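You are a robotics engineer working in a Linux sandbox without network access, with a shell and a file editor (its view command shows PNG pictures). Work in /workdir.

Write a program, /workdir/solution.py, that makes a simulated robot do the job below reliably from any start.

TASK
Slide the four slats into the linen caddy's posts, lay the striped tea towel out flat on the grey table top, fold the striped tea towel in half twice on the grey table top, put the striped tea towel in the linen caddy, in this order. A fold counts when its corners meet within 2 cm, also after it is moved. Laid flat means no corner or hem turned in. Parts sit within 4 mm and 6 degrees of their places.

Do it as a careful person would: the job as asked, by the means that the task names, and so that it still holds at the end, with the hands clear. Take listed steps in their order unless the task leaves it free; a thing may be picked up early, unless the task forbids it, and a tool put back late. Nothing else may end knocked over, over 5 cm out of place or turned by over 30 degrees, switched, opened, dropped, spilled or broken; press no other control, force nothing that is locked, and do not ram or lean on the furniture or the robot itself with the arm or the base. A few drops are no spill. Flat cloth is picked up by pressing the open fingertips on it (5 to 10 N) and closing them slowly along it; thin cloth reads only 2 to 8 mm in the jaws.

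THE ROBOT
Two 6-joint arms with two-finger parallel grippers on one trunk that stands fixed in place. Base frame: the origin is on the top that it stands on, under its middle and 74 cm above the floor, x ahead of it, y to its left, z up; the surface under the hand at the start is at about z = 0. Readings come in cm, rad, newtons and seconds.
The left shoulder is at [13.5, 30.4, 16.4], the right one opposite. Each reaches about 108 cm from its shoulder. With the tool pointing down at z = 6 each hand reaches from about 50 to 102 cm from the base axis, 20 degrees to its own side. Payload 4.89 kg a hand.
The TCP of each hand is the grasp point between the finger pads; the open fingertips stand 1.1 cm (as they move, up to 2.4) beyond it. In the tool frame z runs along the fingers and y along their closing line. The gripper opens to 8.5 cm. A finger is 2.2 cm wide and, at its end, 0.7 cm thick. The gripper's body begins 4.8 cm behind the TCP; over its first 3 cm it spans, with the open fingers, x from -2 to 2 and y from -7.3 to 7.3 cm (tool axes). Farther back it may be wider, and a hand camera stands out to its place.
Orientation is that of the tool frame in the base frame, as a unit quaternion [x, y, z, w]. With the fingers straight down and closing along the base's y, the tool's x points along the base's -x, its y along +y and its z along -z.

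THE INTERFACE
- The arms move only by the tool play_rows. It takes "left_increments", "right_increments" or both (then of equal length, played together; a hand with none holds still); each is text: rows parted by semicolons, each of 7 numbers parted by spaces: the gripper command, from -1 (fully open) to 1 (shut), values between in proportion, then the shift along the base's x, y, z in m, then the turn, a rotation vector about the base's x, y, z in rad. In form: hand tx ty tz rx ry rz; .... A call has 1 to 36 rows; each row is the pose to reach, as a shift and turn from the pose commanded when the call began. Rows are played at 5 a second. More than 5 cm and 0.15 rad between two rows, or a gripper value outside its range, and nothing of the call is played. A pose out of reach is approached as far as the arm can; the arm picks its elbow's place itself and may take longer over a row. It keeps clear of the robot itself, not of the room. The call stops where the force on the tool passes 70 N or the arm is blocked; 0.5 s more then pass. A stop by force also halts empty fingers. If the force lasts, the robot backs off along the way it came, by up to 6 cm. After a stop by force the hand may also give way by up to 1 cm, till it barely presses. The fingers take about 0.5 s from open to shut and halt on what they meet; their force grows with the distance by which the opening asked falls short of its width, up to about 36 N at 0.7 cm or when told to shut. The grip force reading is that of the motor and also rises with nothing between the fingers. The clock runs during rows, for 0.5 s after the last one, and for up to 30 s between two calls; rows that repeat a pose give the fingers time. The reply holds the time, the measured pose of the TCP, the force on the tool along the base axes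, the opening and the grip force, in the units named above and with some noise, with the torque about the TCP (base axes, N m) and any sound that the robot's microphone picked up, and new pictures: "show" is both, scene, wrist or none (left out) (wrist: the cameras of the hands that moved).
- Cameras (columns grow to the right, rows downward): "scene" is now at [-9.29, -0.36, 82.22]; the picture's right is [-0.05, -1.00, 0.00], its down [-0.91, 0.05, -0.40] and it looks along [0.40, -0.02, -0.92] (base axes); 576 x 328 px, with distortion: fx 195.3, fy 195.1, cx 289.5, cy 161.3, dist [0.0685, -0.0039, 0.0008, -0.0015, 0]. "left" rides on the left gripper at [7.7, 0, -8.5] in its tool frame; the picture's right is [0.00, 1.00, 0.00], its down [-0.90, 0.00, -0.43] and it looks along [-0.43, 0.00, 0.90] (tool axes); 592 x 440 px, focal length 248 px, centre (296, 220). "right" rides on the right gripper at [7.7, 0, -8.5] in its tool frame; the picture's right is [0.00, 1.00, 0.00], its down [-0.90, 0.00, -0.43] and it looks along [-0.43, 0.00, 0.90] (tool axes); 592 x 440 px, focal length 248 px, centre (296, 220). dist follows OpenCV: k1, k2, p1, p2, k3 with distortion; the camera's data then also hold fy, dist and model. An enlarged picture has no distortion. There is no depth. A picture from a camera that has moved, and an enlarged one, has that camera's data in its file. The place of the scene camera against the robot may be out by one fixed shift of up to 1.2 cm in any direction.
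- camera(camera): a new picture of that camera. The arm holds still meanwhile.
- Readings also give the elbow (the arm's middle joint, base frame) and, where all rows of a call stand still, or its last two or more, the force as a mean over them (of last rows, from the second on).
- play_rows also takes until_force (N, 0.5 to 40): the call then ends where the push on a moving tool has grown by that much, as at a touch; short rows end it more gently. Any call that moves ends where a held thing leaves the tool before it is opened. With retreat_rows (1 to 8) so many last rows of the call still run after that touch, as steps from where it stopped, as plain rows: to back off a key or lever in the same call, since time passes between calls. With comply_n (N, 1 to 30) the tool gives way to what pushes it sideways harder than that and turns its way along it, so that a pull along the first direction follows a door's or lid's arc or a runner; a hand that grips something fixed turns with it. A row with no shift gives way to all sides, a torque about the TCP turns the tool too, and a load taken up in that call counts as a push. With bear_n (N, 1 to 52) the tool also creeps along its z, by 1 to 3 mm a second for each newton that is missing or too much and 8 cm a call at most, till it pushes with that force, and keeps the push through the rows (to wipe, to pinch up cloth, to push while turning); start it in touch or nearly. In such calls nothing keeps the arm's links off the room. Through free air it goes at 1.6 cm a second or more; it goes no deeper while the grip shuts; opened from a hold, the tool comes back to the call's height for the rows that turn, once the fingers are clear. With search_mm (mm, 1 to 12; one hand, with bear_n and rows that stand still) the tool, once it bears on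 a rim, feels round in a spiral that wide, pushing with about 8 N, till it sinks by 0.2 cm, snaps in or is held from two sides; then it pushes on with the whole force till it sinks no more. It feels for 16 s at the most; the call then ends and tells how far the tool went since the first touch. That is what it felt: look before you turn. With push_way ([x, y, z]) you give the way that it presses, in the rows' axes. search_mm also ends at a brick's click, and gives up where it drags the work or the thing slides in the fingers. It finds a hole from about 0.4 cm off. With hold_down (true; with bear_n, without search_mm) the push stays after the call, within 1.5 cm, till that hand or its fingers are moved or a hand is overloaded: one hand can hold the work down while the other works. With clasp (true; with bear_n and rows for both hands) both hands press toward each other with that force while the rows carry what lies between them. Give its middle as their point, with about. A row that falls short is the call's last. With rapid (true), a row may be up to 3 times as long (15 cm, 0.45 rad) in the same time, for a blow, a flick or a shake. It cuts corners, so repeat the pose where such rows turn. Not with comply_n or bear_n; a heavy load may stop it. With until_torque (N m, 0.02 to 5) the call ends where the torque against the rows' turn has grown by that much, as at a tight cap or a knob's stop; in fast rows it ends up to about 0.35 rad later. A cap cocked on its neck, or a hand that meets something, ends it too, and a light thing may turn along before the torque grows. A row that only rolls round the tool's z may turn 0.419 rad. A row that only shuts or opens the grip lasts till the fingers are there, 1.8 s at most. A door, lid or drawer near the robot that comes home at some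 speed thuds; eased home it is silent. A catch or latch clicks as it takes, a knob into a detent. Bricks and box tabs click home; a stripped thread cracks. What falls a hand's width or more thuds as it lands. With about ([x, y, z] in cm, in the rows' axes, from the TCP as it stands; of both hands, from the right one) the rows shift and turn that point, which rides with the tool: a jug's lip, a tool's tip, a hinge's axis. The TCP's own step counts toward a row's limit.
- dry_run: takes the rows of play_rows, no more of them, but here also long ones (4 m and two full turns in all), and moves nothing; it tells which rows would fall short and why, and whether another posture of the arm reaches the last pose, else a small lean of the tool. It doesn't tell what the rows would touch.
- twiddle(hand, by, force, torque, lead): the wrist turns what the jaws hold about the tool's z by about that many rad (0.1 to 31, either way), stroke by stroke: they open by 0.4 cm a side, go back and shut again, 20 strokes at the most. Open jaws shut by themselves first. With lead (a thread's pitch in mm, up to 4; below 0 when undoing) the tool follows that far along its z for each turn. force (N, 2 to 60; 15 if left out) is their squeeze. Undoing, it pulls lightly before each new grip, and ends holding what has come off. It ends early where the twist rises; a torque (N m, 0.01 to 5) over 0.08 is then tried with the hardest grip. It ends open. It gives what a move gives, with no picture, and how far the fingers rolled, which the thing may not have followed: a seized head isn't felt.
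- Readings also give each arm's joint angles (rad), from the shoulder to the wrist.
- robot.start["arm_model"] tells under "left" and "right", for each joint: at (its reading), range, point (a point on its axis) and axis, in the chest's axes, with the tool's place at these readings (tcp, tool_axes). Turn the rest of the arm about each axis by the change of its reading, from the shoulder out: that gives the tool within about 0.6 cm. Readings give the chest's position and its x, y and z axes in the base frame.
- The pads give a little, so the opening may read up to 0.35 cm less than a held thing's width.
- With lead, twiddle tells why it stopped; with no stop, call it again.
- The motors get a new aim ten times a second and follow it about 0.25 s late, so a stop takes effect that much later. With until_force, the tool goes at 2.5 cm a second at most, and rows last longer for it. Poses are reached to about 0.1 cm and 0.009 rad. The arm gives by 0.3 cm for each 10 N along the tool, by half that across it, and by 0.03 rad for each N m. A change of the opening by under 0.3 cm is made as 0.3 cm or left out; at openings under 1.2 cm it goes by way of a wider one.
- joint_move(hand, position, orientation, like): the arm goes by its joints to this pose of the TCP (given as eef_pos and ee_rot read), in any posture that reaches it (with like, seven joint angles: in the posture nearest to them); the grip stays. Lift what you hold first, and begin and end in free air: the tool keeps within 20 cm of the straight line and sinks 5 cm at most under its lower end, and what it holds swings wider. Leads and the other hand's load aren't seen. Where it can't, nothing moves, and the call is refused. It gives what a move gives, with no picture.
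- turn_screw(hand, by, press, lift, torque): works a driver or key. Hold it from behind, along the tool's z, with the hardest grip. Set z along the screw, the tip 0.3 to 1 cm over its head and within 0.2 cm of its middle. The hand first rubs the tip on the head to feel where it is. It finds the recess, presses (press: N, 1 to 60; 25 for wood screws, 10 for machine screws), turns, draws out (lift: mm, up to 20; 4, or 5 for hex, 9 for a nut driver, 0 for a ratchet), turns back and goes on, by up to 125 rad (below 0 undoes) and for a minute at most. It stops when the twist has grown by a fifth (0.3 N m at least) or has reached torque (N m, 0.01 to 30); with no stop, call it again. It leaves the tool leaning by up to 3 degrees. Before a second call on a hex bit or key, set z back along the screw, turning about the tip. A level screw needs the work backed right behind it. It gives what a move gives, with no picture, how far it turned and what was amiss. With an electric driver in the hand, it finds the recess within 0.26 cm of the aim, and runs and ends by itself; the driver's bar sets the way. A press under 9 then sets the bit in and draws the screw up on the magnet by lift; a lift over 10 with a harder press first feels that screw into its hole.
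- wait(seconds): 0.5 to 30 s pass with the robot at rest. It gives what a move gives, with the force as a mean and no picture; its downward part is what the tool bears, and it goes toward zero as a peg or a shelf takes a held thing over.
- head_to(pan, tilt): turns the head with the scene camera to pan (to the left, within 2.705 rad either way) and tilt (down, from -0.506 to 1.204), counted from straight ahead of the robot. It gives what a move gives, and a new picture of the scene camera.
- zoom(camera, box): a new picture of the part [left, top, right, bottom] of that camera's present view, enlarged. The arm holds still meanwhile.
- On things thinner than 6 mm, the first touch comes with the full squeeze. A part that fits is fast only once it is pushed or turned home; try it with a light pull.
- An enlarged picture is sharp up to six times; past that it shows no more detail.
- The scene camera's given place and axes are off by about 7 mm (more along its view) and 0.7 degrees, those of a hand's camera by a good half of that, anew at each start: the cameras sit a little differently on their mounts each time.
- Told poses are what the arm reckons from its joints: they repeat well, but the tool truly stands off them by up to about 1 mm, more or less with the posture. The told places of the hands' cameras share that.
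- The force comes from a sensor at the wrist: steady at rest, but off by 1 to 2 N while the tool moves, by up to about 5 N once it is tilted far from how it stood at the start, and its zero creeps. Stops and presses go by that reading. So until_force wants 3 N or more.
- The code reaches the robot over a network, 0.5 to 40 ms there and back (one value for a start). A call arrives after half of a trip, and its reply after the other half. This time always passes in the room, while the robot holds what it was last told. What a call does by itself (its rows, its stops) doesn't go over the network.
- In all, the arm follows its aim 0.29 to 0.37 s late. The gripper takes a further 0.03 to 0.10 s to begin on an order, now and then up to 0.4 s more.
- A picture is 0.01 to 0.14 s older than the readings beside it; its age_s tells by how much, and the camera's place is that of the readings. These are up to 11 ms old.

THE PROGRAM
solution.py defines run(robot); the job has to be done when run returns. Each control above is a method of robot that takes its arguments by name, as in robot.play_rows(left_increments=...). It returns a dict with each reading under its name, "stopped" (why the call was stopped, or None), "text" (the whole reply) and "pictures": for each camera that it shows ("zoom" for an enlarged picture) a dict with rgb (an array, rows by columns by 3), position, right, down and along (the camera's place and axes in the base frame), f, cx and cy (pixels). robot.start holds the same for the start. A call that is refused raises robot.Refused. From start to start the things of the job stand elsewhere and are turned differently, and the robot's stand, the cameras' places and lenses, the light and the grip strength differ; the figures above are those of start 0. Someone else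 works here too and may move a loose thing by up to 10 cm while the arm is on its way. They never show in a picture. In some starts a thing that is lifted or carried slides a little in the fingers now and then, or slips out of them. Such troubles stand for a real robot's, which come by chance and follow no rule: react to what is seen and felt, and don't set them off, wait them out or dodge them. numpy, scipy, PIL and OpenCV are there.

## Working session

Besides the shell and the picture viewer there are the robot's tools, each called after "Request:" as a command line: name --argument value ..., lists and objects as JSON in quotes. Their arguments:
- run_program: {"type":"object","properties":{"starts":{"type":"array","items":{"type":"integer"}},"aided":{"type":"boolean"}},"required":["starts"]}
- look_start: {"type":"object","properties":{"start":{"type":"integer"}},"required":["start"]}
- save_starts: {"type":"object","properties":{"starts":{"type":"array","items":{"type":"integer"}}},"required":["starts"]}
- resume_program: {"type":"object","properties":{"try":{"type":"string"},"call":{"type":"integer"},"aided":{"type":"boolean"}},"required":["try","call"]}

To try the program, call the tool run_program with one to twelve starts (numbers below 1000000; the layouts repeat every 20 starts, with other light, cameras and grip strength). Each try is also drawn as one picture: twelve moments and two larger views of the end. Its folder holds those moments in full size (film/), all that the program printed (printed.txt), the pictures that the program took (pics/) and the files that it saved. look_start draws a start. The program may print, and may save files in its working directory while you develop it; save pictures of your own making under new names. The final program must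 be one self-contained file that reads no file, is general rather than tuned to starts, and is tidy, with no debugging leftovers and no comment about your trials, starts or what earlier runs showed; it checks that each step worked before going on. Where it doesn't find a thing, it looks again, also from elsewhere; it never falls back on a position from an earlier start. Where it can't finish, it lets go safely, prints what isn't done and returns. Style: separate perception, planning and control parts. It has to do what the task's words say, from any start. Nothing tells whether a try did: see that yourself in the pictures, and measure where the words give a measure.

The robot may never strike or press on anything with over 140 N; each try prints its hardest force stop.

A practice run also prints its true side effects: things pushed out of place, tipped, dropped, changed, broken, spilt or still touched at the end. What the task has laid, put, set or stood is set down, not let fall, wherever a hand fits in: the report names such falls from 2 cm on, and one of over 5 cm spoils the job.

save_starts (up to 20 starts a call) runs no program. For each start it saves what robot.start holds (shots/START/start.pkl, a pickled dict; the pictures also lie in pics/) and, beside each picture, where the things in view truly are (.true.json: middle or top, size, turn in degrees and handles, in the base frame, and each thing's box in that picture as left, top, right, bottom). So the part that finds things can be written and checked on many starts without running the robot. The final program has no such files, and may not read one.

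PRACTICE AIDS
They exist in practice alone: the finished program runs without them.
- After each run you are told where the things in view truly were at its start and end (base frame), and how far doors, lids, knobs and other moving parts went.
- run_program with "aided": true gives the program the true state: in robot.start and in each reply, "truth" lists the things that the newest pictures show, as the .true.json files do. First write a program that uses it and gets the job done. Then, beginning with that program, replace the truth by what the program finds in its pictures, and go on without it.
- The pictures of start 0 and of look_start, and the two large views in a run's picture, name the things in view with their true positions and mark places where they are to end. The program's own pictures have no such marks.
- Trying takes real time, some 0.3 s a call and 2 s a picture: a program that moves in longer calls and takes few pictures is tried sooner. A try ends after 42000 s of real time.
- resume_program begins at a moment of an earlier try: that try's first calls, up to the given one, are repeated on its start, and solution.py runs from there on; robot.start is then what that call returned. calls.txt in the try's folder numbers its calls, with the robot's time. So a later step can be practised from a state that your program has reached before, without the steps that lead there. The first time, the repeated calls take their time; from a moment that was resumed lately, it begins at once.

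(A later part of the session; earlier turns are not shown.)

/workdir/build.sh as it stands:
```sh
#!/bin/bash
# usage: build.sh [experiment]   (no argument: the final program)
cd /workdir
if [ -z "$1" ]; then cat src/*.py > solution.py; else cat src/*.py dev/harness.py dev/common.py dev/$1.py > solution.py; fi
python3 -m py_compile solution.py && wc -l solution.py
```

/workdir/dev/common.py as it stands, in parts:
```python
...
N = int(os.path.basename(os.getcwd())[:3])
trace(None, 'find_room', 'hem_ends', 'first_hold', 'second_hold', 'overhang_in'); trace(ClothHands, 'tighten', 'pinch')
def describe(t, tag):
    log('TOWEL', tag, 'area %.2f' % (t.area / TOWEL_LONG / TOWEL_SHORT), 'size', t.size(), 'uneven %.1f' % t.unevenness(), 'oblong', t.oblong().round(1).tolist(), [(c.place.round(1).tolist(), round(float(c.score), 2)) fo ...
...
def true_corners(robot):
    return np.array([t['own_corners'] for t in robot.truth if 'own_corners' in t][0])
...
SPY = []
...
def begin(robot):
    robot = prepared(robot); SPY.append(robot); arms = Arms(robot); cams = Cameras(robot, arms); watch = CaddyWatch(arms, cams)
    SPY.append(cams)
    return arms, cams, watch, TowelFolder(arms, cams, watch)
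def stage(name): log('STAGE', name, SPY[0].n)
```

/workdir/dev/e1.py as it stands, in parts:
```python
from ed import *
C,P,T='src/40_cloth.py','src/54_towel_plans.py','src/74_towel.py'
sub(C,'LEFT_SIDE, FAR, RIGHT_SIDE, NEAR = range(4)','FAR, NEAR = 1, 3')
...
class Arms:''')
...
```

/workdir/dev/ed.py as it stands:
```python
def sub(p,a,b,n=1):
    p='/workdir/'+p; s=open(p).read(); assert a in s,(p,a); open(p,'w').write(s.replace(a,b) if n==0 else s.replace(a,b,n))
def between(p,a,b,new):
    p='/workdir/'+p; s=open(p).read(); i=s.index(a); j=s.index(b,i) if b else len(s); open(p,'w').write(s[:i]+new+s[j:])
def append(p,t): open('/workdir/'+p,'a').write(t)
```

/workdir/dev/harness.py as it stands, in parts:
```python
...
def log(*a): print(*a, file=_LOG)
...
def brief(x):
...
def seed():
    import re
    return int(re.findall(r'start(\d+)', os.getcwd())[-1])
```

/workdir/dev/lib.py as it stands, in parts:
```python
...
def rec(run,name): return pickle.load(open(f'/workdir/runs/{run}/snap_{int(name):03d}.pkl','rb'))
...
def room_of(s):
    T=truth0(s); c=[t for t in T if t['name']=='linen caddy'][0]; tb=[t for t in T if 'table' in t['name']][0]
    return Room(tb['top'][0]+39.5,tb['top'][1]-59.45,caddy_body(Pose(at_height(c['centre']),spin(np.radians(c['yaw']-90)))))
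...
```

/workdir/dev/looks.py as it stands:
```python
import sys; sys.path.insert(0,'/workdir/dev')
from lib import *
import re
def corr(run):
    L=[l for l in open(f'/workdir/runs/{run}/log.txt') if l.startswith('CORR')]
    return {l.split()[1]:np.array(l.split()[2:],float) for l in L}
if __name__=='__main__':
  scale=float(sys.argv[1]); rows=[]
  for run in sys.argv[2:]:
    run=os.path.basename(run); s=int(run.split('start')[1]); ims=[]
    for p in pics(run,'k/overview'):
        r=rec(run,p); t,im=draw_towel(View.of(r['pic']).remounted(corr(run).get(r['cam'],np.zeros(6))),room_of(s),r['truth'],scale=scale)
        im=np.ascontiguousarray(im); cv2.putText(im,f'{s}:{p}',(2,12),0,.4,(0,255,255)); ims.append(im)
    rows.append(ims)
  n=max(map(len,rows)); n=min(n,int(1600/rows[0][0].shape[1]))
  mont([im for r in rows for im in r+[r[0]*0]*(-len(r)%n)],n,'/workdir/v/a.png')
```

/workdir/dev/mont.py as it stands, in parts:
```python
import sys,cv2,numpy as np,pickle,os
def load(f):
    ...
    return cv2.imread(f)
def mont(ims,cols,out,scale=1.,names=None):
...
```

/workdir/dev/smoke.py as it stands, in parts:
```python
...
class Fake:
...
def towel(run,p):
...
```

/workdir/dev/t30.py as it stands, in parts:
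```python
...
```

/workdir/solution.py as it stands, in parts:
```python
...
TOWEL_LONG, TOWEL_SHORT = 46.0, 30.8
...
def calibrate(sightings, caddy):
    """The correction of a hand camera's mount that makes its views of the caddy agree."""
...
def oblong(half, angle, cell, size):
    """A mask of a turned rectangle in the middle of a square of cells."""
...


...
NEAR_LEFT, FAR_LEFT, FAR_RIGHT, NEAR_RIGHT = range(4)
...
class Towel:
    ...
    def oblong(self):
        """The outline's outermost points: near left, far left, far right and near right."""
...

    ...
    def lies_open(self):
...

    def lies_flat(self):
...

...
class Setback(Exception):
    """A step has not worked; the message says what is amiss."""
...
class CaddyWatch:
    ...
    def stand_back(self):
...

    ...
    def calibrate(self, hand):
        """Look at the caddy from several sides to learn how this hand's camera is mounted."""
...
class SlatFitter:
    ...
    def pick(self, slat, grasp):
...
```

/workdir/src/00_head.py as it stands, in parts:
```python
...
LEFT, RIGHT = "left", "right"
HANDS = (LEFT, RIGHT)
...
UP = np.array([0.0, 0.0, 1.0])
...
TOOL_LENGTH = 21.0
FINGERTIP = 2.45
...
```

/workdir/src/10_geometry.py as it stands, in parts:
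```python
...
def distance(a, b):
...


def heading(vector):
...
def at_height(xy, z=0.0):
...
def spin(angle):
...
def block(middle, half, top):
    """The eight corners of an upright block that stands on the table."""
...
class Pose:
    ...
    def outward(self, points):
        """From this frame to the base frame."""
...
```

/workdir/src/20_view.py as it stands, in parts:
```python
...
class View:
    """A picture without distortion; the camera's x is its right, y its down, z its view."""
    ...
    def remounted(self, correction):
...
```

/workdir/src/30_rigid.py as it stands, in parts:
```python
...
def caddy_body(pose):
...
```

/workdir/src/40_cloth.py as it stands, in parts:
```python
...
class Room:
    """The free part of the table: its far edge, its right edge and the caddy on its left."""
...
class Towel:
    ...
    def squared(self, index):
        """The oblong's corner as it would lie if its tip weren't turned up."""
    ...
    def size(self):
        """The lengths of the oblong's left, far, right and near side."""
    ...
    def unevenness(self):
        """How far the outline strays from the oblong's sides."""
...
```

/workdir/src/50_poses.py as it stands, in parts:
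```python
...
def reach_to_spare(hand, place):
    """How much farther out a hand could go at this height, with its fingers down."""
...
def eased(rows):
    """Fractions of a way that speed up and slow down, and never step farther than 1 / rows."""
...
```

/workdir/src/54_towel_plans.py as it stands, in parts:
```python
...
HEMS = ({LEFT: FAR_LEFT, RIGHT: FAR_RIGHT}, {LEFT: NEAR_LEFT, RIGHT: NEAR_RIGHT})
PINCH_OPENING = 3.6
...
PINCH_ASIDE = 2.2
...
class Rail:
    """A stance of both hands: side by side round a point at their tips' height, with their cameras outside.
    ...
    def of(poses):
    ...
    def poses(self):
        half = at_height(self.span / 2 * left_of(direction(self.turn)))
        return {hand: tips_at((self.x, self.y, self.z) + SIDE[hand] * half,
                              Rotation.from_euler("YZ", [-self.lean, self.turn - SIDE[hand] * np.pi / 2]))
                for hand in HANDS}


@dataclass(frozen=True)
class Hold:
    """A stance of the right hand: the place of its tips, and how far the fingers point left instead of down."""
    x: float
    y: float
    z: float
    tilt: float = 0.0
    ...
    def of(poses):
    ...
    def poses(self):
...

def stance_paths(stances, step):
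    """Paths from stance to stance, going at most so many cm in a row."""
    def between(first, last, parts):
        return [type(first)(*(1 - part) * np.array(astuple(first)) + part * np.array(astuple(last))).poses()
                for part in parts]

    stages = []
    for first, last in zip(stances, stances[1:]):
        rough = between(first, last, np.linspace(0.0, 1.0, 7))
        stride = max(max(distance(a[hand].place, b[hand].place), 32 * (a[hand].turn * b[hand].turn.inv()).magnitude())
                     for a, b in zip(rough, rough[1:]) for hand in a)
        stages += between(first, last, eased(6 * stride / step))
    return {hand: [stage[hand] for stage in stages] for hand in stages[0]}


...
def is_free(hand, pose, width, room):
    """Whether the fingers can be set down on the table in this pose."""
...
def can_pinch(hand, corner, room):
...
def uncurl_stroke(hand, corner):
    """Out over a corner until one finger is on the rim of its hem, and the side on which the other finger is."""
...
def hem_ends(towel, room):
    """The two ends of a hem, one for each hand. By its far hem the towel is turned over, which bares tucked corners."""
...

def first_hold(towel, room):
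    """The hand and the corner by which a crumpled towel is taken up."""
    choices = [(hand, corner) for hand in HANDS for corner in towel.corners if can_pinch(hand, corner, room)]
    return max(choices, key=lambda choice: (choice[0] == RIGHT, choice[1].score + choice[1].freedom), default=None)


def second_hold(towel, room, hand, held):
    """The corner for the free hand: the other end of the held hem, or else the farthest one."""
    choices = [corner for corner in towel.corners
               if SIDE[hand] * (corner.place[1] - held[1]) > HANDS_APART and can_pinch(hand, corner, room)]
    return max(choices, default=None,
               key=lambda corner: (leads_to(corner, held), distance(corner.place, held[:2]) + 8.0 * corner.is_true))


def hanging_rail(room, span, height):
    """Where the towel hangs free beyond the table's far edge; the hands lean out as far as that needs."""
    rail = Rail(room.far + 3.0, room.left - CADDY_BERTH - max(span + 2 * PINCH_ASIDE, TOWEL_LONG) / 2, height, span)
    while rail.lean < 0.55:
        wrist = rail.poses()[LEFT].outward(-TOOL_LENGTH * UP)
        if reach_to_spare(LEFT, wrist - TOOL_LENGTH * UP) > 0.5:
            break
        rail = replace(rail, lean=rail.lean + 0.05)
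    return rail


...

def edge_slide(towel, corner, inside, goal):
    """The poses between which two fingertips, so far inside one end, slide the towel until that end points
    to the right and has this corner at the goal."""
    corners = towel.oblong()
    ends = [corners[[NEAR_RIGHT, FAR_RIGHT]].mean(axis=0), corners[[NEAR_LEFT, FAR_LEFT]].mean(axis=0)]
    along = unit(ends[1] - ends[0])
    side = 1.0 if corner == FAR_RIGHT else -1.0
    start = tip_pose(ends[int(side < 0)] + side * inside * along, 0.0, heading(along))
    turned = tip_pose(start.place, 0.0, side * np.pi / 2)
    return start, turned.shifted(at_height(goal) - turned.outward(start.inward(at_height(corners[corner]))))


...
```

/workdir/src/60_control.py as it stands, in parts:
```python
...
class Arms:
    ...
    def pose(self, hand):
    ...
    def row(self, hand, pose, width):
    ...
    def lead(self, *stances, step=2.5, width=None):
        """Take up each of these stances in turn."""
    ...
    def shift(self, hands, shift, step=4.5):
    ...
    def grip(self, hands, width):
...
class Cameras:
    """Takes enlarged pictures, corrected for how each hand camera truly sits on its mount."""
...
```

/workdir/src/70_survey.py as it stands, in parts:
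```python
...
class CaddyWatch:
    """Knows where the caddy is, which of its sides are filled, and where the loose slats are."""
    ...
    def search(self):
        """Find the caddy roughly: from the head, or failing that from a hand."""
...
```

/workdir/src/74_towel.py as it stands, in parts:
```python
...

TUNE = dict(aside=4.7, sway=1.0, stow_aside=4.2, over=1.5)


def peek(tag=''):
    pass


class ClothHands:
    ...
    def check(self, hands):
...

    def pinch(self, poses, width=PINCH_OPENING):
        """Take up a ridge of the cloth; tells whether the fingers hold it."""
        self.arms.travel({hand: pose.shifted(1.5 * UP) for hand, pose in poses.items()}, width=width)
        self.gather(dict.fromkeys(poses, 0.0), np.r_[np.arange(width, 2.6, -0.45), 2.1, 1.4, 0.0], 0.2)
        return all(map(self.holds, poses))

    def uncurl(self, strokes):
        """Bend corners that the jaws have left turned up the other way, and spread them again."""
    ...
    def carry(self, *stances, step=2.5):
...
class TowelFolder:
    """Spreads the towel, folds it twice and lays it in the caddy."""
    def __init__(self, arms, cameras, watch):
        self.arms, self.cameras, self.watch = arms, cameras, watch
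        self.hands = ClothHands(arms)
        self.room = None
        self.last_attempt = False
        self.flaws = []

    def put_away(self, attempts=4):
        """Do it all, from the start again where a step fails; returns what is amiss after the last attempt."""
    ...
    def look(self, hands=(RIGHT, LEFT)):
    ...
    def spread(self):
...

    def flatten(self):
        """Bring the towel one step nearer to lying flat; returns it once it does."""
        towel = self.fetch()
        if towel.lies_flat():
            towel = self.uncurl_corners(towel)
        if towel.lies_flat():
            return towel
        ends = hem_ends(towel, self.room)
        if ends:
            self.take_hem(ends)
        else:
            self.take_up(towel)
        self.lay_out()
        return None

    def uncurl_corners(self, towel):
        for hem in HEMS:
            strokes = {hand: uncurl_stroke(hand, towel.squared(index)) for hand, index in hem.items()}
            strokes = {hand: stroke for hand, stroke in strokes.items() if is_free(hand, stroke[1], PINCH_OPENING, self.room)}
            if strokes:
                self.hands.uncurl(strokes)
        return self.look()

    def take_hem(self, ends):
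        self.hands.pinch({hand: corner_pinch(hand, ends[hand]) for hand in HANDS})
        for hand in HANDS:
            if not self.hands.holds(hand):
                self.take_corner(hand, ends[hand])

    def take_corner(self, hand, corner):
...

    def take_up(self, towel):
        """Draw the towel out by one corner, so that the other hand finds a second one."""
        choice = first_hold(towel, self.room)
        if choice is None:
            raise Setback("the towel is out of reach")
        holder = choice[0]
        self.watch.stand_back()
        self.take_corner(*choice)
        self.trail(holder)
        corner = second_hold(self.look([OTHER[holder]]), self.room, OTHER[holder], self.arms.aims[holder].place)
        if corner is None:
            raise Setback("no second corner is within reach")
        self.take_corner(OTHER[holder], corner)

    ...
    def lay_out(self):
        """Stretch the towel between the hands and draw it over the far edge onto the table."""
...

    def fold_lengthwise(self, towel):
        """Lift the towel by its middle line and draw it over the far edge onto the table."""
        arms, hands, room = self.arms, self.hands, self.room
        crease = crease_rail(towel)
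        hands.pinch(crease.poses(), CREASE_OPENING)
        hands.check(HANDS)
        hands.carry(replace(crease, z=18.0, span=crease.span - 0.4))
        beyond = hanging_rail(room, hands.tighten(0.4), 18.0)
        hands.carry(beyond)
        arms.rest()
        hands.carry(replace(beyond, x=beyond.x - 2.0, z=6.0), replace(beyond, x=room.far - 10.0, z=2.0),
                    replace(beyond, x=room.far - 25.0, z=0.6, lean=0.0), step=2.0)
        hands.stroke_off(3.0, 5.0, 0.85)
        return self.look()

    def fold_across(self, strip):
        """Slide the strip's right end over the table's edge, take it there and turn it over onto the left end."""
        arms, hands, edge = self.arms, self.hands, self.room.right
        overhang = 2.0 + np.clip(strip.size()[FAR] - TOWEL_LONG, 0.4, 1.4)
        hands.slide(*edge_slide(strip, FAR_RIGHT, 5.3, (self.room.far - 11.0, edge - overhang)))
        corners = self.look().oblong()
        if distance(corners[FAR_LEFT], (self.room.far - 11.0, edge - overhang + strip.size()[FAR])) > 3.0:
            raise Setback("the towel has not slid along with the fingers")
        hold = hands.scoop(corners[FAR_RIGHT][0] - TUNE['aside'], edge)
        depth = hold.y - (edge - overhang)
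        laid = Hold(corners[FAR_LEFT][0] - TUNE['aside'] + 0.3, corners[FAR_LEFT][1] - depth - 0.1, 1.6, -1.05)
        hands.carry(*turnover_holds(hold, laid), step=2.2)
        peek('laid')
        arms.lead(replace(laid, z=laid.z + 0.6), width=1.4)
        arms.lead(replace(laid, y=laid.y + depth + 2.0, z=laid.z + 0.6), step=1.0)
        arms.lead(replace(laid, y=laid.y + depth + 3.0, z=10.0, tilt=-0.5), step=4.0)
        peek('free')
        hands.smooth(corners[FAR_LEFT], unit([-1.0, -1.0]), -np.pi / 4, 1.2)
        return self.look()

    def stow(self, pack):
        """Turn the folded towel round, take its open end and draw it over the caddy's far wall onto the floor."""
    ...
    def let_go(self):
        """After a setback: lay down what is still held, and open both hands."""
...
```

```bash
cd /workdir/dev && cat > e.py <<'EOF'
from ed import *
T='src/74_towel.py'; P='src/54_towel_plans.py'
sub(P,'def edge_slide(','''def hem_rail(left, right, depth):
    """The stance over a hem between these corners, so far inside it."""
    left, right = (corner.place + PINCH_ASIDE * corner.hem + depth * corner.edge for corner in (left, right))
    return Rail(*(left + right) / 2, 0.0, distance(left, right), heading(left - right) - np.pi / 2)


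def folding_rails(held, target):
    """The arch on which the near hem is laid on the far one; fingers that lean back don't bend its corners up."""
    laid = replace(target, z=TUNE['z'], span=held.span, lean=-TUNE['lean'])
    while laid.lean < 0.0 and not laid.within_reach():
        laid = replace(laid, lean=laid.lean + 0.05)
    arch = [(0.2, 7.0), (0.5, 11.5), (0.8, 8.0)]
    return [replace(blend(held, laid, part), z=height) for part, height in arch] + [laid]


def edge_slide(''')
between(P,'def stance_paths','    stages = []','''def blend(first, last, part):
    return type(first)(*(1 - part) * np.array(astuple(first)) + part * np.array(astuple(last)))


def stance_paths(stances, step):
    """Paths from stance to stance, going at most so many cm in a row."""
''')
sub(P,'between(first, last, np.linspace(0.0, 1.0, 7))','[blend(first, last, part).poses() for part in np.linspace(0.0, 1.0, 7)]')
sub(P,'between(first, last, eased(6 * stride / step))','[blend(first, last, part).poses() for part in eased(6 * stride / step)]')
sub(P,'''                for hand in HANDS}


@dataclass(frozen=True)
class Hold''','''                for hand in HANDS}

    def within_reach(self):
        wrist = self.poses()[LEFT].outward(-TOOL_LENGTH * UP)
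        return reach_to_spare(LEFT, wrist - TOOL_LENGTH * UP) > 0.5


@dataclass(frozen=True)
class Hold''')
between(P,'    while rail.lean < 0.55:','        rail = replace(rail, lean','    while rail.lean < 0.55 and not rail.within_reach():\n')
sub(T,'def pinch(self, poses, width=PINCH_OPENING):','def pinch(self, poses, width=PINCH_OPENING, anchor=0.0):')
sub(T,'dict.fromkeys(poses, 0.0)','dict.fromkeys(poses, anchor)')
sub(T,'    def fold_lengthwise(self','    def fold_by_crease(self')
sub(T,'    def fold_across(','''    def fold_lengthwise(self, towel):
        """Take the near hem by its corners and lay it on the far one."""
        arms, hands = self.arms, self.hands
        far, near = ([towel.squared(index) for index in hem.values()] for hem in HEMS)
        hands.pinch(hem_rail(*near, TUNE['depth']).poses(), anchor=TUNE['anchor'] * at_height(near[0].edge))
        hands.check(HANDS)
        peek('pinched')
        *arch, laid = folding_rails(Rail.of(arms.aims), hem_rail(*far, TUNE['reach']))
        hands.carry(*arch, laid, step=2.0)
        peek('over')
        arms.grip(HANDS, TUNE['open'])
        peek('open')
        arms.lead(replace(laid, x=laid.x + 4.0), replace(laid, x=laid.x + 4.0, z=6.0, lean=0.0), step=1.2)
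        return self.look()

    def fold_across(''')
between(T,'TUNE = dict','\n\n\ndef peek',"TUNE = dict(aside=4.7, stow_aside=3.9, over=1.5, z=1.2, lean=0.5, depth=1.2, anchor=1.0, reach=2.9, open=2.0)")
EOF
python3 e.py && cat >> common.py <<'EOF'
def resumed(robot, src):
    import re
    arms, cams, watch, f = begin(robot)
    for l in open('/workdir/runs/%s_start%d/log.txt' % (src, seed())):
        w = l.split()
        if l.startswith('CORR'): cams.corrections[w[1]] = np.array(w[2:], float)
        if l.startswith('CADDY'): watch.caddy = caddy_body(Pose(np.array(w[1:4], float), spin(float(w[4])))); watch.filled = {0, 1, 2, 3}
        m = re.search(r'find_room Room\(([-\d.]+), ([-\d.]+)', l)
        if m: f.room = Room(float(m.group(1)), float(m.group(2)), watch.caddy)
    for h in HANDS: log('CORR', h, *cams.corrections[h])
    log('CADDY', *watch.caddy.pose.place, watch.caddy.pose.yaw); log('find_room', brief(f.room))
    return arms, cams, watch, f
def peek(tag=''):
    s = SPY[0]; p = np.array(s.last['right_eef_pos']); tip = Pose(p, Rotation.from_quat(s.last['right_ee_rot'])).outward(FINGERTIP * UP); log('TEST', tag, tip, s.last['right_opening'])
    if tag in ('hanging', 'wall', 'in'): SPY[1].look('scene', np.r_[block(p, (15, 18), 0), [p + [0, 0, 5]]])
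    else: SPY[1].look(RIGHT, SPY[1].arms.pose(RIGHT).outward(block((-1, 0), (8, 7), 0.1) + [0, 0, 3]))
EOF
cat > y8.py <<'EOF'
def go(robot):
    arms, cams, watch, f = resumed(robot, '067')
    log('TEST', TUNE)
    t = f.look(); stage('flat')
    t = f.fold_lengthwise(t); stage('fold1')
    t = f.fold_across(t); stage('fold2')
    t = f.stow(t); t and describe(t, 'caddy'); stage('stowed')
EOF
cd .. && ./build.sh y8
```

```text
2160 solution.py
```

Request:
resume_program --try "067_start121" --call 211 --aided true

```text
start 121: the program ran to its end; ended at 526 s after 78 calls; force stops 0; side effects: none; picture: runs/068_start121/film.png
truly, at the start (base frame, cm): linen caddy middle [46.4, 8.1, 3.2], turned 91.0 degrees; long green slat middle [46.7, 23.8, 3.3], turned -177.0 degrees; short green slat middle [46.6, 27.2, 3.3], turned -177.0 degrees; short green slat middle [46.4, 30.5, 3.3], turned -177.0 degrees; long green slat middle [46.2, 33.9, 3.3], turned -177.0 degrees; striped tea towel middle [44.3, -27.4, 2.1], its own corners [[32.4, -29.8, 0.1], [35.9, -20.3, 0.1], [41.0, -20.1, 0.1], [53.1, -34.0, 0.1]], 21% lying open; grey table top top [27.0, -11.0, 0.0], turned 90.0 degrees; linen caddy top [46.4, 8.1, 0.8], turned 91.0 degrees; slat rack middle [46.5, 28.9, 1.1], turned 93.0 degrees
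truly, at the end (base frame, cm): linen caddy middle [46.3, 8.1, 3.2], turned 91.0 degrees; long green slat middle [46.4, -2.9, 3.3], turned -179.0 degrees; short green slat middle [60.2, 8.3, 3.3], turned -89.0 degrees; short green slat middle [32.3, 7.8, 3.3], turned -90.0 degrees; long green slat middle [46.3, 19.0, 3.3], turned -179.0 degrees; striped tea towel middle [46.4, 9.1, 1.9], its own corners [[34.4, 14.3, 1.5], [34.4, 12.7, 2.1], [34.3, 13.1, 0.9], [33.5, 13.2, 1.0]], 22% lying open; grey table top top [27.0, -11.0, 0.0], turned 90.0 degrees; linen caddy top [46.3, 8.1, 0.8], turned 91.0 degrees; slat rack middle [46.5, 28.5, 1.1], turned 93.0 degrees
```

```bash
cd /workdir && grep "PIC\|TEST\|STAGE\|TOWEL" runs/068_start121/log.txt | cut -c1-200; python3 dev/t30.py 068 pinched over open fold1 laid fold2 s_in stowed
```

```text
#2 PIC left go/resumed/begin/prepared ([[33.2, -59.6, 0.4], [64.1, -58.4, 0.5], [61.4, -12.8, 0.2], [31.1, -14.1, 0.7]], 1.0, 0.9)
#3 PIC right go/resumed/begin/prepared ([[33.2, -59.6, 0.4], [64.1, -58.4, 0.5], [61.4, -12.8, 0.2], [31.1, -14.1, 0.7]], 1.0, 0.9)
#4 PIC scene go/resumed/begin/prepared ([[33.2, -59.6, 0.4], [64.1, -58.4, 0.5], [61.4, -12.8, 0.2], [31.1, -14.1, 0.7]], 1.0, 0.9)
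TEST {'aside': 4.7, 'stow_aside': 3.9, 'over': 1.5, 'z': 1.2, 'lean': 0.5, 'depth': 1.2, 'anchor': 1.0, 'reach': 2.9, 'open': 2.0}
#7 PIC right go/look/look/overview/glance/look ([[33.2, -59.6, 0.4], [64.1, -58.4, 0.5], [61.4, -12.8, 0.2], [31.1, -14.1, 0.7]], 1.0, 0.9)
TOWEL  area 1.02 size [30.58 45.64 31.44 46.  ] uneven 1.5 oblong [[31.1, -13.9], [61.7, -13.0], [64.5, -58.5], [33.1, -59.9]] [([33.2, -59.7], 1.01), ([64.4, -58.4], 1.06), ([61.6, -13.1], 0.94), ([3
STAGE flat 7
TEST pinched [ 35.83 -57.68   1.94] 0.27
#13 PIC right go/fold_lengthwise/peek/look ([[35.7, -59.1, 1.9], [63.4, -58.9, 0.5], [61.2, -13.4, 0.2], [34.1, -14.4, 3.7]], 0.91, 3.7)
TEST over [ 61.58 -56.58   1.17] 0.27
#15 PIC right go/fold_lengthwise/peek/look ([[61.5, -58.0, 1.2], [64.5, -58.8, 0.6], [61.1, -13.5, 0.1], [60.2, -13.3, 2.8]], 0.5, 2.8)
TEST open [ 61.57 -56.58   1.16] 2.01
#17 PIC right go/fold_lengthwise/peek/look ([[62.0, -58.0, 3.8], [64.4, -58.8, 0.7], [61.0, -13.5, 0.2], [61.0, -13.5, 2.4]], 0.5, 3.8)
#21 PIC right o/fold_lengthwise/look/look/overview/glance/look ([[66.0, -57.6, 1.4], [64.4, -58.8, 0.4], [61.1, -13.5, 0.1], [61.4, -13.2, 0.2]], 0.51, 1.8)
TOWEL  area 0.52 size [15.6  45.12 16.06 46.53] uneven 0.9 oblong [[45.9, -13.2], [61.5, -13.1], [66.4, -58.0], [50.4, -59.6]] [([61.4, -13.2], 0.95)]
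STAGE fold1 21
#27 PIC right go/fold_across/look/look/overview/glance/look ([[55.5, -73.1, 0.7], [53.7, -73.8, -0.7], [56.8, -28.4, 0.1], [57.2, -28.2, 0.2]], 0.52, 1.7)
TOWEL  area 0.49 size [15.73 42.17 16.64 44.14] uneven 1.0 oblong [[41.8, -26.3], [57.4, -28.2], [56.3, -70.3], [39.6, -70.4]] [([56.2, -70.2], 1.07), ([57.3, -28.3], 1.0)]
TEST scoop [ 51.55 -70.61  -0.4 ] 6.04
#30 PIC right go/fold_across/scoop/peek/look ([[55.5, -73.1, 0.7], [53.7, -73.8, -0.7], [56.8, -28.4, 0.1], [57.2, -28.2, 0.2]], 0.52, 1.7)
TEST gripped [ 51.52 -71.3    0.24] 0.23
#33 PIC right go/fold_across/scoop/peek/look ([[55.5, -72.7, 2.1], [53.7, -73.7, 1.0], [56.8, -28.4, 0.1], [57.2, -28.2, 0.2]], 0.52, 2.1)
TEST laid [ 52.95 -30.42   1.5 ] 0.23
#36 PIC right go/fold_across/peek/look ([[57.3, -28.7, 1.1], [55.2, -28.0, 2.8], [56.9, -28.5, 0.1], [57.3, -28.2, 0.2]], 0.26, 4.6)
TEST free [ 52.91 -25.34   9.85] 1.37
#40 PIC right go/fold_across/peek/look ([[57.3, -28.8, 1.0], [55.1, -27.9, 0.9], [56.9, -28.5, 0.1], [57.3, -28.2, 0.2]], 0.27, 4.6)
#47 PIC right go/fold_across/look/look/overview/glance/look ([[57.4, -28.8, 0.9], [55.1, -27.9, 0.7], [56.9, -28.5, 0.1], [57.3, -28.2, 0.2]], 0.27, 4.6)
TOWEL  area 0.27 size [15.7  22.97 15.82 22.48] uneven 1.0 oblong [[41.8, -26.3], [57.4, -28.2], [57.3, -51.1], [41.7, -48.8]] [([57.2, -51.0], 0.96)]
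STAGE fold2 47
#54 PIC left go/stow/measure/view_from/look ([[41.1, -73.7, 0.1], [43.3, -74.1, 0.3], [41.8, -72.7, -2.5], [41.5, -72.9, -2.4]], 0.25, 4.6)
TEST scoop [ 44.65 -70.52  -0.35] 6.04
#58 PIC right go/stow/scoop/peek/look ([[41.1, -73.7, 0.1], [43.3, -74.1, 0.3], [41.8, -72.6, -2.5], [41.5, -72.9, -2.4]], 0.25, 4.6)
TEST gripped [ 44.71 -71.25   0.15] 1.41
#61 PIC right go/stow/scoop/peek/look ([[41.1, -73.7, 1.1], [43.2, -74.1, 1.6], [42.2, -73.1, -0.4], [42.3, -74.0, -0.4]], 0.26, 4.6)
TEST hanging [ 44.65 -56.92  28.83] 1.41
#63 PIC scene go/stow/peek/look ([[41.1, -56.5, 31.3], [43.2, -56.4, 31.8], [42.3, -58.4, 30.7], [42.3, -58.4, 31.5]], 0.09, 31.8)
TEST wall [49.17 11.41  7.88] 0.57
#66 PIC scene go/stow/peek/look ([[48.3, 14.4, 10.4], [47.9, 12.7, 10.7], [48.2, 13.4, 9.3], [47.4, 13.2, 10.6]], 0.19, 10.7)
TEST in [38.17 11.68  3.24] 0.61
#68 PIC scene go/stow/peek/look ([[37.6, 14.7, 5.9], [37.1, 12.9, 6.1], [37.3, 13.7, 4.8], [36.7, 13.4, 6.1]], 0.2, 6.1)
TEST free [36.22 11.63 10.83] 1.79
#71 PIC right go/stow/peek/look ([[34.4, 14.3, 1.6], [34.6, 12.5, 2.2], [34.3, 13.1, 0.9], [33.5, 13.0, 1.0]], 0.22, 5.6)
#78 PIC left go/stow/look_into_caddy/measure/view_from/look ([[34.4, 14.3, 1.5], [34.4, 12.7, 2.1], [34.3, 13.1, 0.9], [33.5, 13.2, 1.0]], 0.22, 5.6)
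TOWEL caddy area 0.22 size [22.25 16.17 18.77 11.89] uneven 1.3 oblong [[34.2, 14.3], [56.1, 18.2], [56.4, 2.0], [37.7, 2.9]] [([56.1, 17.8], 0.64)]
STAGE stowed 78
```

View /workdir/v/a.png

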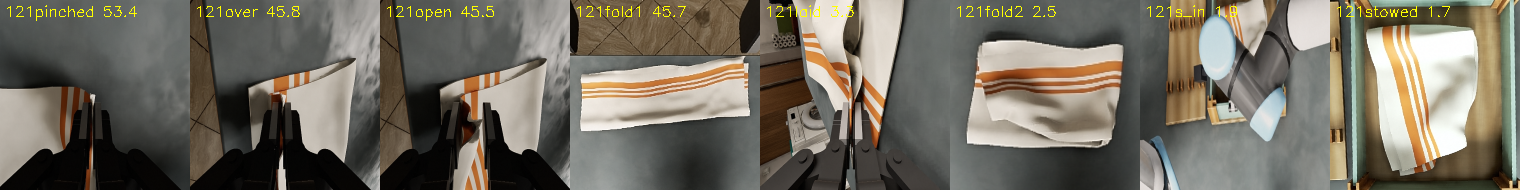

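```bash
cd /workdir/dev && cat > e.py <<'EOF'
from ed import *
T='src/74_towel.py'; P='src/54_towel_plans.py'
between(T,'    def flatten(self','    def take_hem','''    def flatten(self):
        """Bring the towel one step nearer to lying flat; returns it once it does."""
        towel = self.fetch()
        if towel.lies_flat():
            towel = self.uncurl_corners(towel)
        if towel.lies_flat():
            return towel
        ends = None if self.failures or self.turnovers >= 3 else hem_ends(towel, self.room)
        self.turnovers = self.turnovers + 1 if ends else 0
        self.failures += 1
        if ends:
            self.take_hem(ends)
        else:
            self.take_up(towel, self.failures - 1)
        self.lay_out()
        self.failures = 0
        return None

    def uncurl_corners(self, towel):
        strokes = {hand: uncurl_stroke(hand, towel.squared(index)) for hand, index in zip(HANDS, FAR_HEM)}
        strokes = {hand: stroke for hand, stroke in strokes.items() if is_free(hand, stroke[1], PINCH_OPENING, self.room)}
        if strokes:
            self.hands.uncurl(strokes)
        return self.look()

''')
between(T,'    def take_up(self','        self.watch.stand_back()','''    def take_up(self, towel, rank):
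        """Draw the towel out by one corner, the best one or one of lower rank, so that the other hand finds a second."""
        choices = first_holds(towel, self.room)
        if not choices:
            raise Setback("the towel is out of reach")
        holder, corner = choices[rank % len(choices)]
''')
sub(T,'self.take_corner(*choice)','self.take_corner(holder, corner)')
sub(T,'        self.last_attempt = False\n','        self.turnovers = self.failures = 0\n        self.last_attempt = False\n')
sub(T,'for index in hem.values()] for hem in HEMS)','for index in hem] for hem in (FAR_HEM, NEAR_HEM))')
between(P,'HEMS = ','\nPINCH_OPENING','FAR_HEM, NEAR_HEM = (FAR_LEFT, FAR_RIGHT), (NEAR_LEFT, NEAR_RIGHT)')
between(P,'def first_hold','def second_hold','''def first_holds(towel, room):
    """The hands and corners by which the towel can be taken up, best first. An open towel has its sides swapped."""
    swap = towel.lies_open()
    choices = [(hand, corner) for hand in HANDS for corner in towel.corners if can_pinch(hand, corner, room)]
    return sorted(choices, reverse=True, key=lambda choice: (
        choice[0] == RIGHT, choice[1].score + choice[1].freedom + swap * choice[1].place[1] / TOWEL_LONG))


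''')
sub('dev/common.py',"'first_hold'","'first_holds'")
EOF
python3 e.py && cat > y9.py <<'EOF'
T0 = time.time()
class TooSlow(Exception): pass
def go(robot):
    arms, cams, watch, f = begin(robot)
    rng = np.random.default_rng(seed()); pick = lambda *a: a[rng.integers(len(a))]
    arms.grip(HANDS, 2.2)
    watch.search(); watch.calibrate(RIGHT)
    for h in HANDS: log('CORR', h, *cams.corrections[h])
    log('CADDY', *watch.caddy.pose.place, watch.caddy.pose.yaw)
    fetch = f.fetch
    def timed(*a):
        if time.time() - T0 > 50 * 60: raise TooSlow()
        return fetch(*a)
    f.fetch = timed
    while True:
        try:
            f.turnovers = 0
            t = f.spread()
            last = time.time() - T0 > 38 * 60
            TUNE.update(depth=pick(0.5, 0.9, 1.3), anchor=pick(0.0, 1.0), lean=pick(0.25, 0.55), z=pick(1.0, 1.7), open=pick(1.4, 2.4), reach=2.9 + 4.74 * (not last))
            log('TEST', TUNE); stage('flat')
            c = true_corners(SPY[0]); i = [int(np.argmin(np.linalg.norm(c[:, :2] - o, axis=1))) for o in t.oblong()]
            s = f.fold_lengthwise(t); stage('fold1')
            if last:
                t = f.fold_across(s); stage('fold2')
                return
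            c = true_corners(SPY[0])[i]
            f.take_hem({h: replace(t.squared(k), place=c[k, :2] - 0.4 * t.squared(k).edge) for h, k in zip(HANDS, FAR_HEM)})
            f.lay_out()
        except Setback as e:
            print('ROUND FAILED', e); log('SETBACK', e); f.let_go()
        except TooSlow:
            return
EOF
cd .. && ./build.sh y9 && python3 -m pyflakes solution.py | head; cat dev/smoke7.py
```

```text
2191 solution.py
from smoke import *
import lib
for run,ps in (('057_start62',(283,302,326)),('056_start44',(235,254,273))):
    rb=Fake(); arms=Arms(rb); cams=Cameras(rb,arms); w=CaddyWatch(arms,cams); f=TowelFolder(arms,cams,w); w.caddy=room_of(int(run[-2:])).caddy
    V=[View.of(rec(run,p)['pic']).remounted(corr(run)['right']) for p in ps]; cams.look=lambda *a:V[0]
    f.hands.touch=lambda h: arms.shift([h],-1.*UP); f.hands.tighten=lambda s:42.5; w.measure=lambda:None; f.look_into_caddy=lambda:None
    lib.TUNE.update(low=1.3,wide=3.9); t=f.spread(); print(rb.t); t.turned_in=lambda:[0,1,2,3]; print([brush_stroke([LEFT,RIGHT][k//2],t.squared(k),f.room) is not None for k in range(4)]); f.brush_corners(t); print(rb.t)
    cams.look=lambda *a:V[1]; s=f.fold_lengthwise(t); print(s.size(),s.unevenness())
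    try: f.fold_across(s)
    except Setback as e: print(e)
    cams.look=lambda *a:V[2]; f.stow(f.look()); print(rb.t)
    cams.look=lambda *a:V[0]
    try: print(f.put_away(2))
    except Setback as e: print('X',e)
python3.13: No module named pyflakes
```

```bash
cd /workdir/dev && cat > smoke7.py <<'EOF'
from smoke import *
import lib
for run,ps in (('057_start62',(283,302,326)),('056_start44',(235,254,273))):
    rb=Fake(); arms=Arms(rb); cams=Cameras(rb,arms); w=CaddyWatch(arms,cams); f=TowelFolder(arms,cams,w); w.caddy=room_of(int(run[-2:])).caddy
    V=[View.of(rec(run,p)['pic']).remounted(corr(run)['right']) for p in ps]; cams.look=lambda *a:V[0]
    f.hands.touch=lambda h: arms.shift([h],-1.*UP); f.hands.tighten=lambda s:42.5; w.measure=lambda:None; f.look_into_caddy=lambda:None
    t=f.spread(); print(rb.t)
    f.take_up(t,0); print(rb.t)
    cams.look=lambda *a:V[1]; s=f.fold_lengthwise(t); print(s.size(),s.unevenness())
    try: f.fold_across(s)
    except Setback as e: print(e)
    cams.look=lambda *a:V[2]; f.stow(f.look()); print(rb.t)
    cams.look=lambda *a:V[0]
    try: print(f.put_away(2))
    except Setback as e: print('X',e)
EOF
python3 smoke7.py; grep -B12 "tighten SETBACK" ../runs/067_start12[23]/log.txt | grep -v NOTE | sed 's/ T\[[^]]*\]//g' | cut -c28-230 | head -60
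```

```text
21.400000000000006
63.2
[15.477 42.255 16.169 43.033] 1.2041733352255632
207.7000000000001
Setback: the towel's corners don't meet after the first fold
Setback: the towel has not slid along with the fingers
X the towel can't be folded and stowed
21.000000000000004
63.4
[15.067 42.756 16.202 43.283] 1.042521873941575
far right [np.float64(69.225), np.float64(15.68999999999999), np.float64(31.257999999999996)]
207.30000000000015
Setback: the towel's corners don't meet after the first fold
Setback: the towel has not slid along with the fingers
X the towel can't be folded and stowed
t-#342 t=654.6 ying/flatten/lay_out/tighten/carry/lead/complete | l [48.2, -8.69, 38.43] y-89.4 F[-0.4, -0.6, 0.3] op0.2 | r [48.12, -53.71, 38.45] y90.1 F[0.0, 1.5, 0.5] op0.07 
t-#343 t=655.5 ying/flatten/lay_out/tighten/carry/lead/complete | l [48.18, -8.28, 38.39] y-89.4 F[-0.5, -0.3, -0.2] op0.2 | r [48.08, -54.06, 38.43] y90.1 F[0.1, 1.5, 0.8] op0.07 
t-#344 t=656.3 ying/flatten/lay_out/tighten/carry/lead/complete | l [48.22, -7.85, 38.47] y-89.4 F[-0.2, -0.2, 0.1] op0.2 | r [48.12, -54.49, 38.4] y90.1 F[0.0, 1.4, 0.3] op0.07 
t-#345 t=657.1 ying/flatten/lay_out/tighten/carry/lead/complete | l [48.17, -7.47, 38.43] y-89.4 F[-0.5, 0.0, 0.0] op0.2 | r [48.15, -54.91, 38.41] y90.1 F[0.4, 1.1, 0.9] op0.07 
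t-#346 t=657.9 ying/flatten/lay_out/tighten/carry/lead/complete | l [48.16, -7.04, 38.45] y-89.4 F[0.3, -0.3, 0.5] op0.2 | r [48.08, -55.32, 38.41] y90.1 F[0.0, 0.8, 0.7] op0.07 
t-#347 t=658.8 ying/flatten/lay_out/tighten/carry/lead/complete | l [48.2, -6.67, 38.41] y-89.4 F[-0.2, -0.2, 0.2] op0.2 | r [48.16, -55.65, 38.4] y90.1 F[-0.1, 0.8, 0.7] op0.07 
t-#348 t=659.6 ying/flatten/lay_out/tighten/carry/lead/complete | l [48.16, -6.23, 38.46] y-89.4 F[0.0, -0.3, 0.7] op0.2 | r [48.1, -56.07, 38.41] y90.1 F[-0.3, 0.8, 1.3] op0.07 
t-#349 t=660.4 ying/flatten/lay_out/tighten/carry/lead/complete | l [48.21, -5.92, 38.51] y-89.4 F[-0.1, -0.4, 0.1] op0.2 | r [48.12, -56.51, 38.4] y90.1 F[-0.2, 0.8, 0.8] op0.07 
t-#350 t=661.2 ying/flatten/lay_out/tighten/carry/lead/complete | l [48.17, -5.46, 38.5] y-89.4 F[-0.9, -0.5, 0.3] op0.2 | r [48.06, -56.89, 38.41] y90.1 F[0.0, 0.8, 0.3] op0.07 
t-#351 t=662.1 ying/flatten/lay_out/tighten/carry/lead/complete | l [48.23, -5.12, 38.44] y-89.4 F[-0.1, -1.0, 0.3] op0.2 | r [48.1, -57.3, 38.43] y90.1 F[-0.1, 1.1, 0.8] op0.07 
t-#352 t=662.9 ying/flatten/lay_out/tighten/carry/lead/complete | l [48.19, -4.71, 38.44] y-89.4 F[-0.8, -0.7, 0.8] op0.2 | r [48.08, -57.68, 38.4] y90.1 F[-0.6, 1.1, 0.8] op0.07 
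t-#353 t=663.7 ying/flatten/lay_out/tighten/carry/lead/complete | l [48.16, -4.29, 38.42] y-89.4 F[-0.6, -0.5, 0.0] op0.2 | r [48.08, -58.07, 38.4] y90.1 F[-0.6, 0.5, 0.8] op0.07 
t:  ! tighten SETBACK the towel doesn't come taut between the hands

t-#367 t=735.9 _trying/flatten/take_up/take_corner/pinch/gather | l [43.41, -15.09, 2.57] y-46.9 F[0.8, 0.8, 4.3] op0.16 
t-#368 t=736.8 _up/take_corner/pinch/gather/shift/move/complete | l [43.37, -15.05, 4.37] y-46.9 F[-0.2, 0.2, -0.1] op0.16 
t-  > pinch True (0.0s)
t-#369 t=741.0 spread/keep_trying/flatten/lay_out/move/complete | l [47.92, -10.13, 38.47] y-90.0 F[-0.2, -0.1, 0.0] op0.16 | r [47.95, -58.02, 38.43] y90.4 F[0.1, 0.7, -1.3] op0.28 
t-#370 t=742.0 /spread/keep_trying/flatten/lay_out/tighten/rest | l [47.91, -10.15, 38.44] y-90.0 F[-0.5, -0.4, 0.2] op0.16 | r [47.95, -58.03, 38.4] y90.4 F[0.0, 0.6, -1.2] op0.28 
t-#371 t=742.9 ying/flatten/lay_out/tighten/carry/lead/complete | l [47.99, -9.75, 38.43] y-90.0 F[-0.4, 0.1, 0.2] op0.16 | r [47.99, -58.41, 38.41] y90.4 F[-0.2, 0.5, -0.3] op0.28 
t-#372 t=743.7 ying/flatten/lay_out/tighten/carry/lead/complete | l [47.91, -9.34, 38.43] y-90.0 F[0.0, 0.1, 0.3] op0.16 | r [47.91, -58.83, 38.41] y90.4 F[0.2, 0.3, -0.3] op0.28 
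t-#373 t=744.6 ying/flatten/lay_out/tighten/carry/lead/complete | l [47.97, -8.96, 38.45] y-89.9 F[-0.3, 0.0, 0.2] op0.16 | r [47.93, -59.28, 38.4] y90.4 F[-0.1, 0.6, -0.6] op0.28 
t-#374 t=745.4 ying/flatten/lay_out/tighten/carry/lead/complete | l [47.94, -8.54, 38.4] y-90.0 F[-0.3, 0.0, 0.1] op0.16 | r [47.94, -59.64, 38.44] y90.4 F[-0.1, 0.6, -0.1] op0.28 
t-#375 t=746.3 ying/flatten/lay_out/tighten/carry/lead/complete | l [47.92, -8.12, 38.41] y-90.0 F[-0.2, -0.3, 0.2] op0.16 | r [47.98, -60.03, 38.41] y90.4 F[0.3, 1.8, 0.4] op0.28 
t-#376 t=747.1 ying/flatten/lay_out/tighten/carry/lead/complete | l [47.9, -7.74, 38.4] y-90.0 F[-0.3, -0.9, 0.5] op0.16 | r [47.98, -60.44, 38.4] y90.4 F[0.1, 1.0, -0.2] op0.28 
t-#377 t=748.0 ying/flatten/lay_out/tighten/carry/lead/complete | l [48.0, -7.34, 38.4] y-90.0 F[0.3, -1.1, -0.2] op0.16 | r [47.89, -60.81, 38.42] y90.4 F[0.4, 1.9, -0.4] op0.28 
t:  ! tighten SETBACK the towel doesn't come taut between the hands
```

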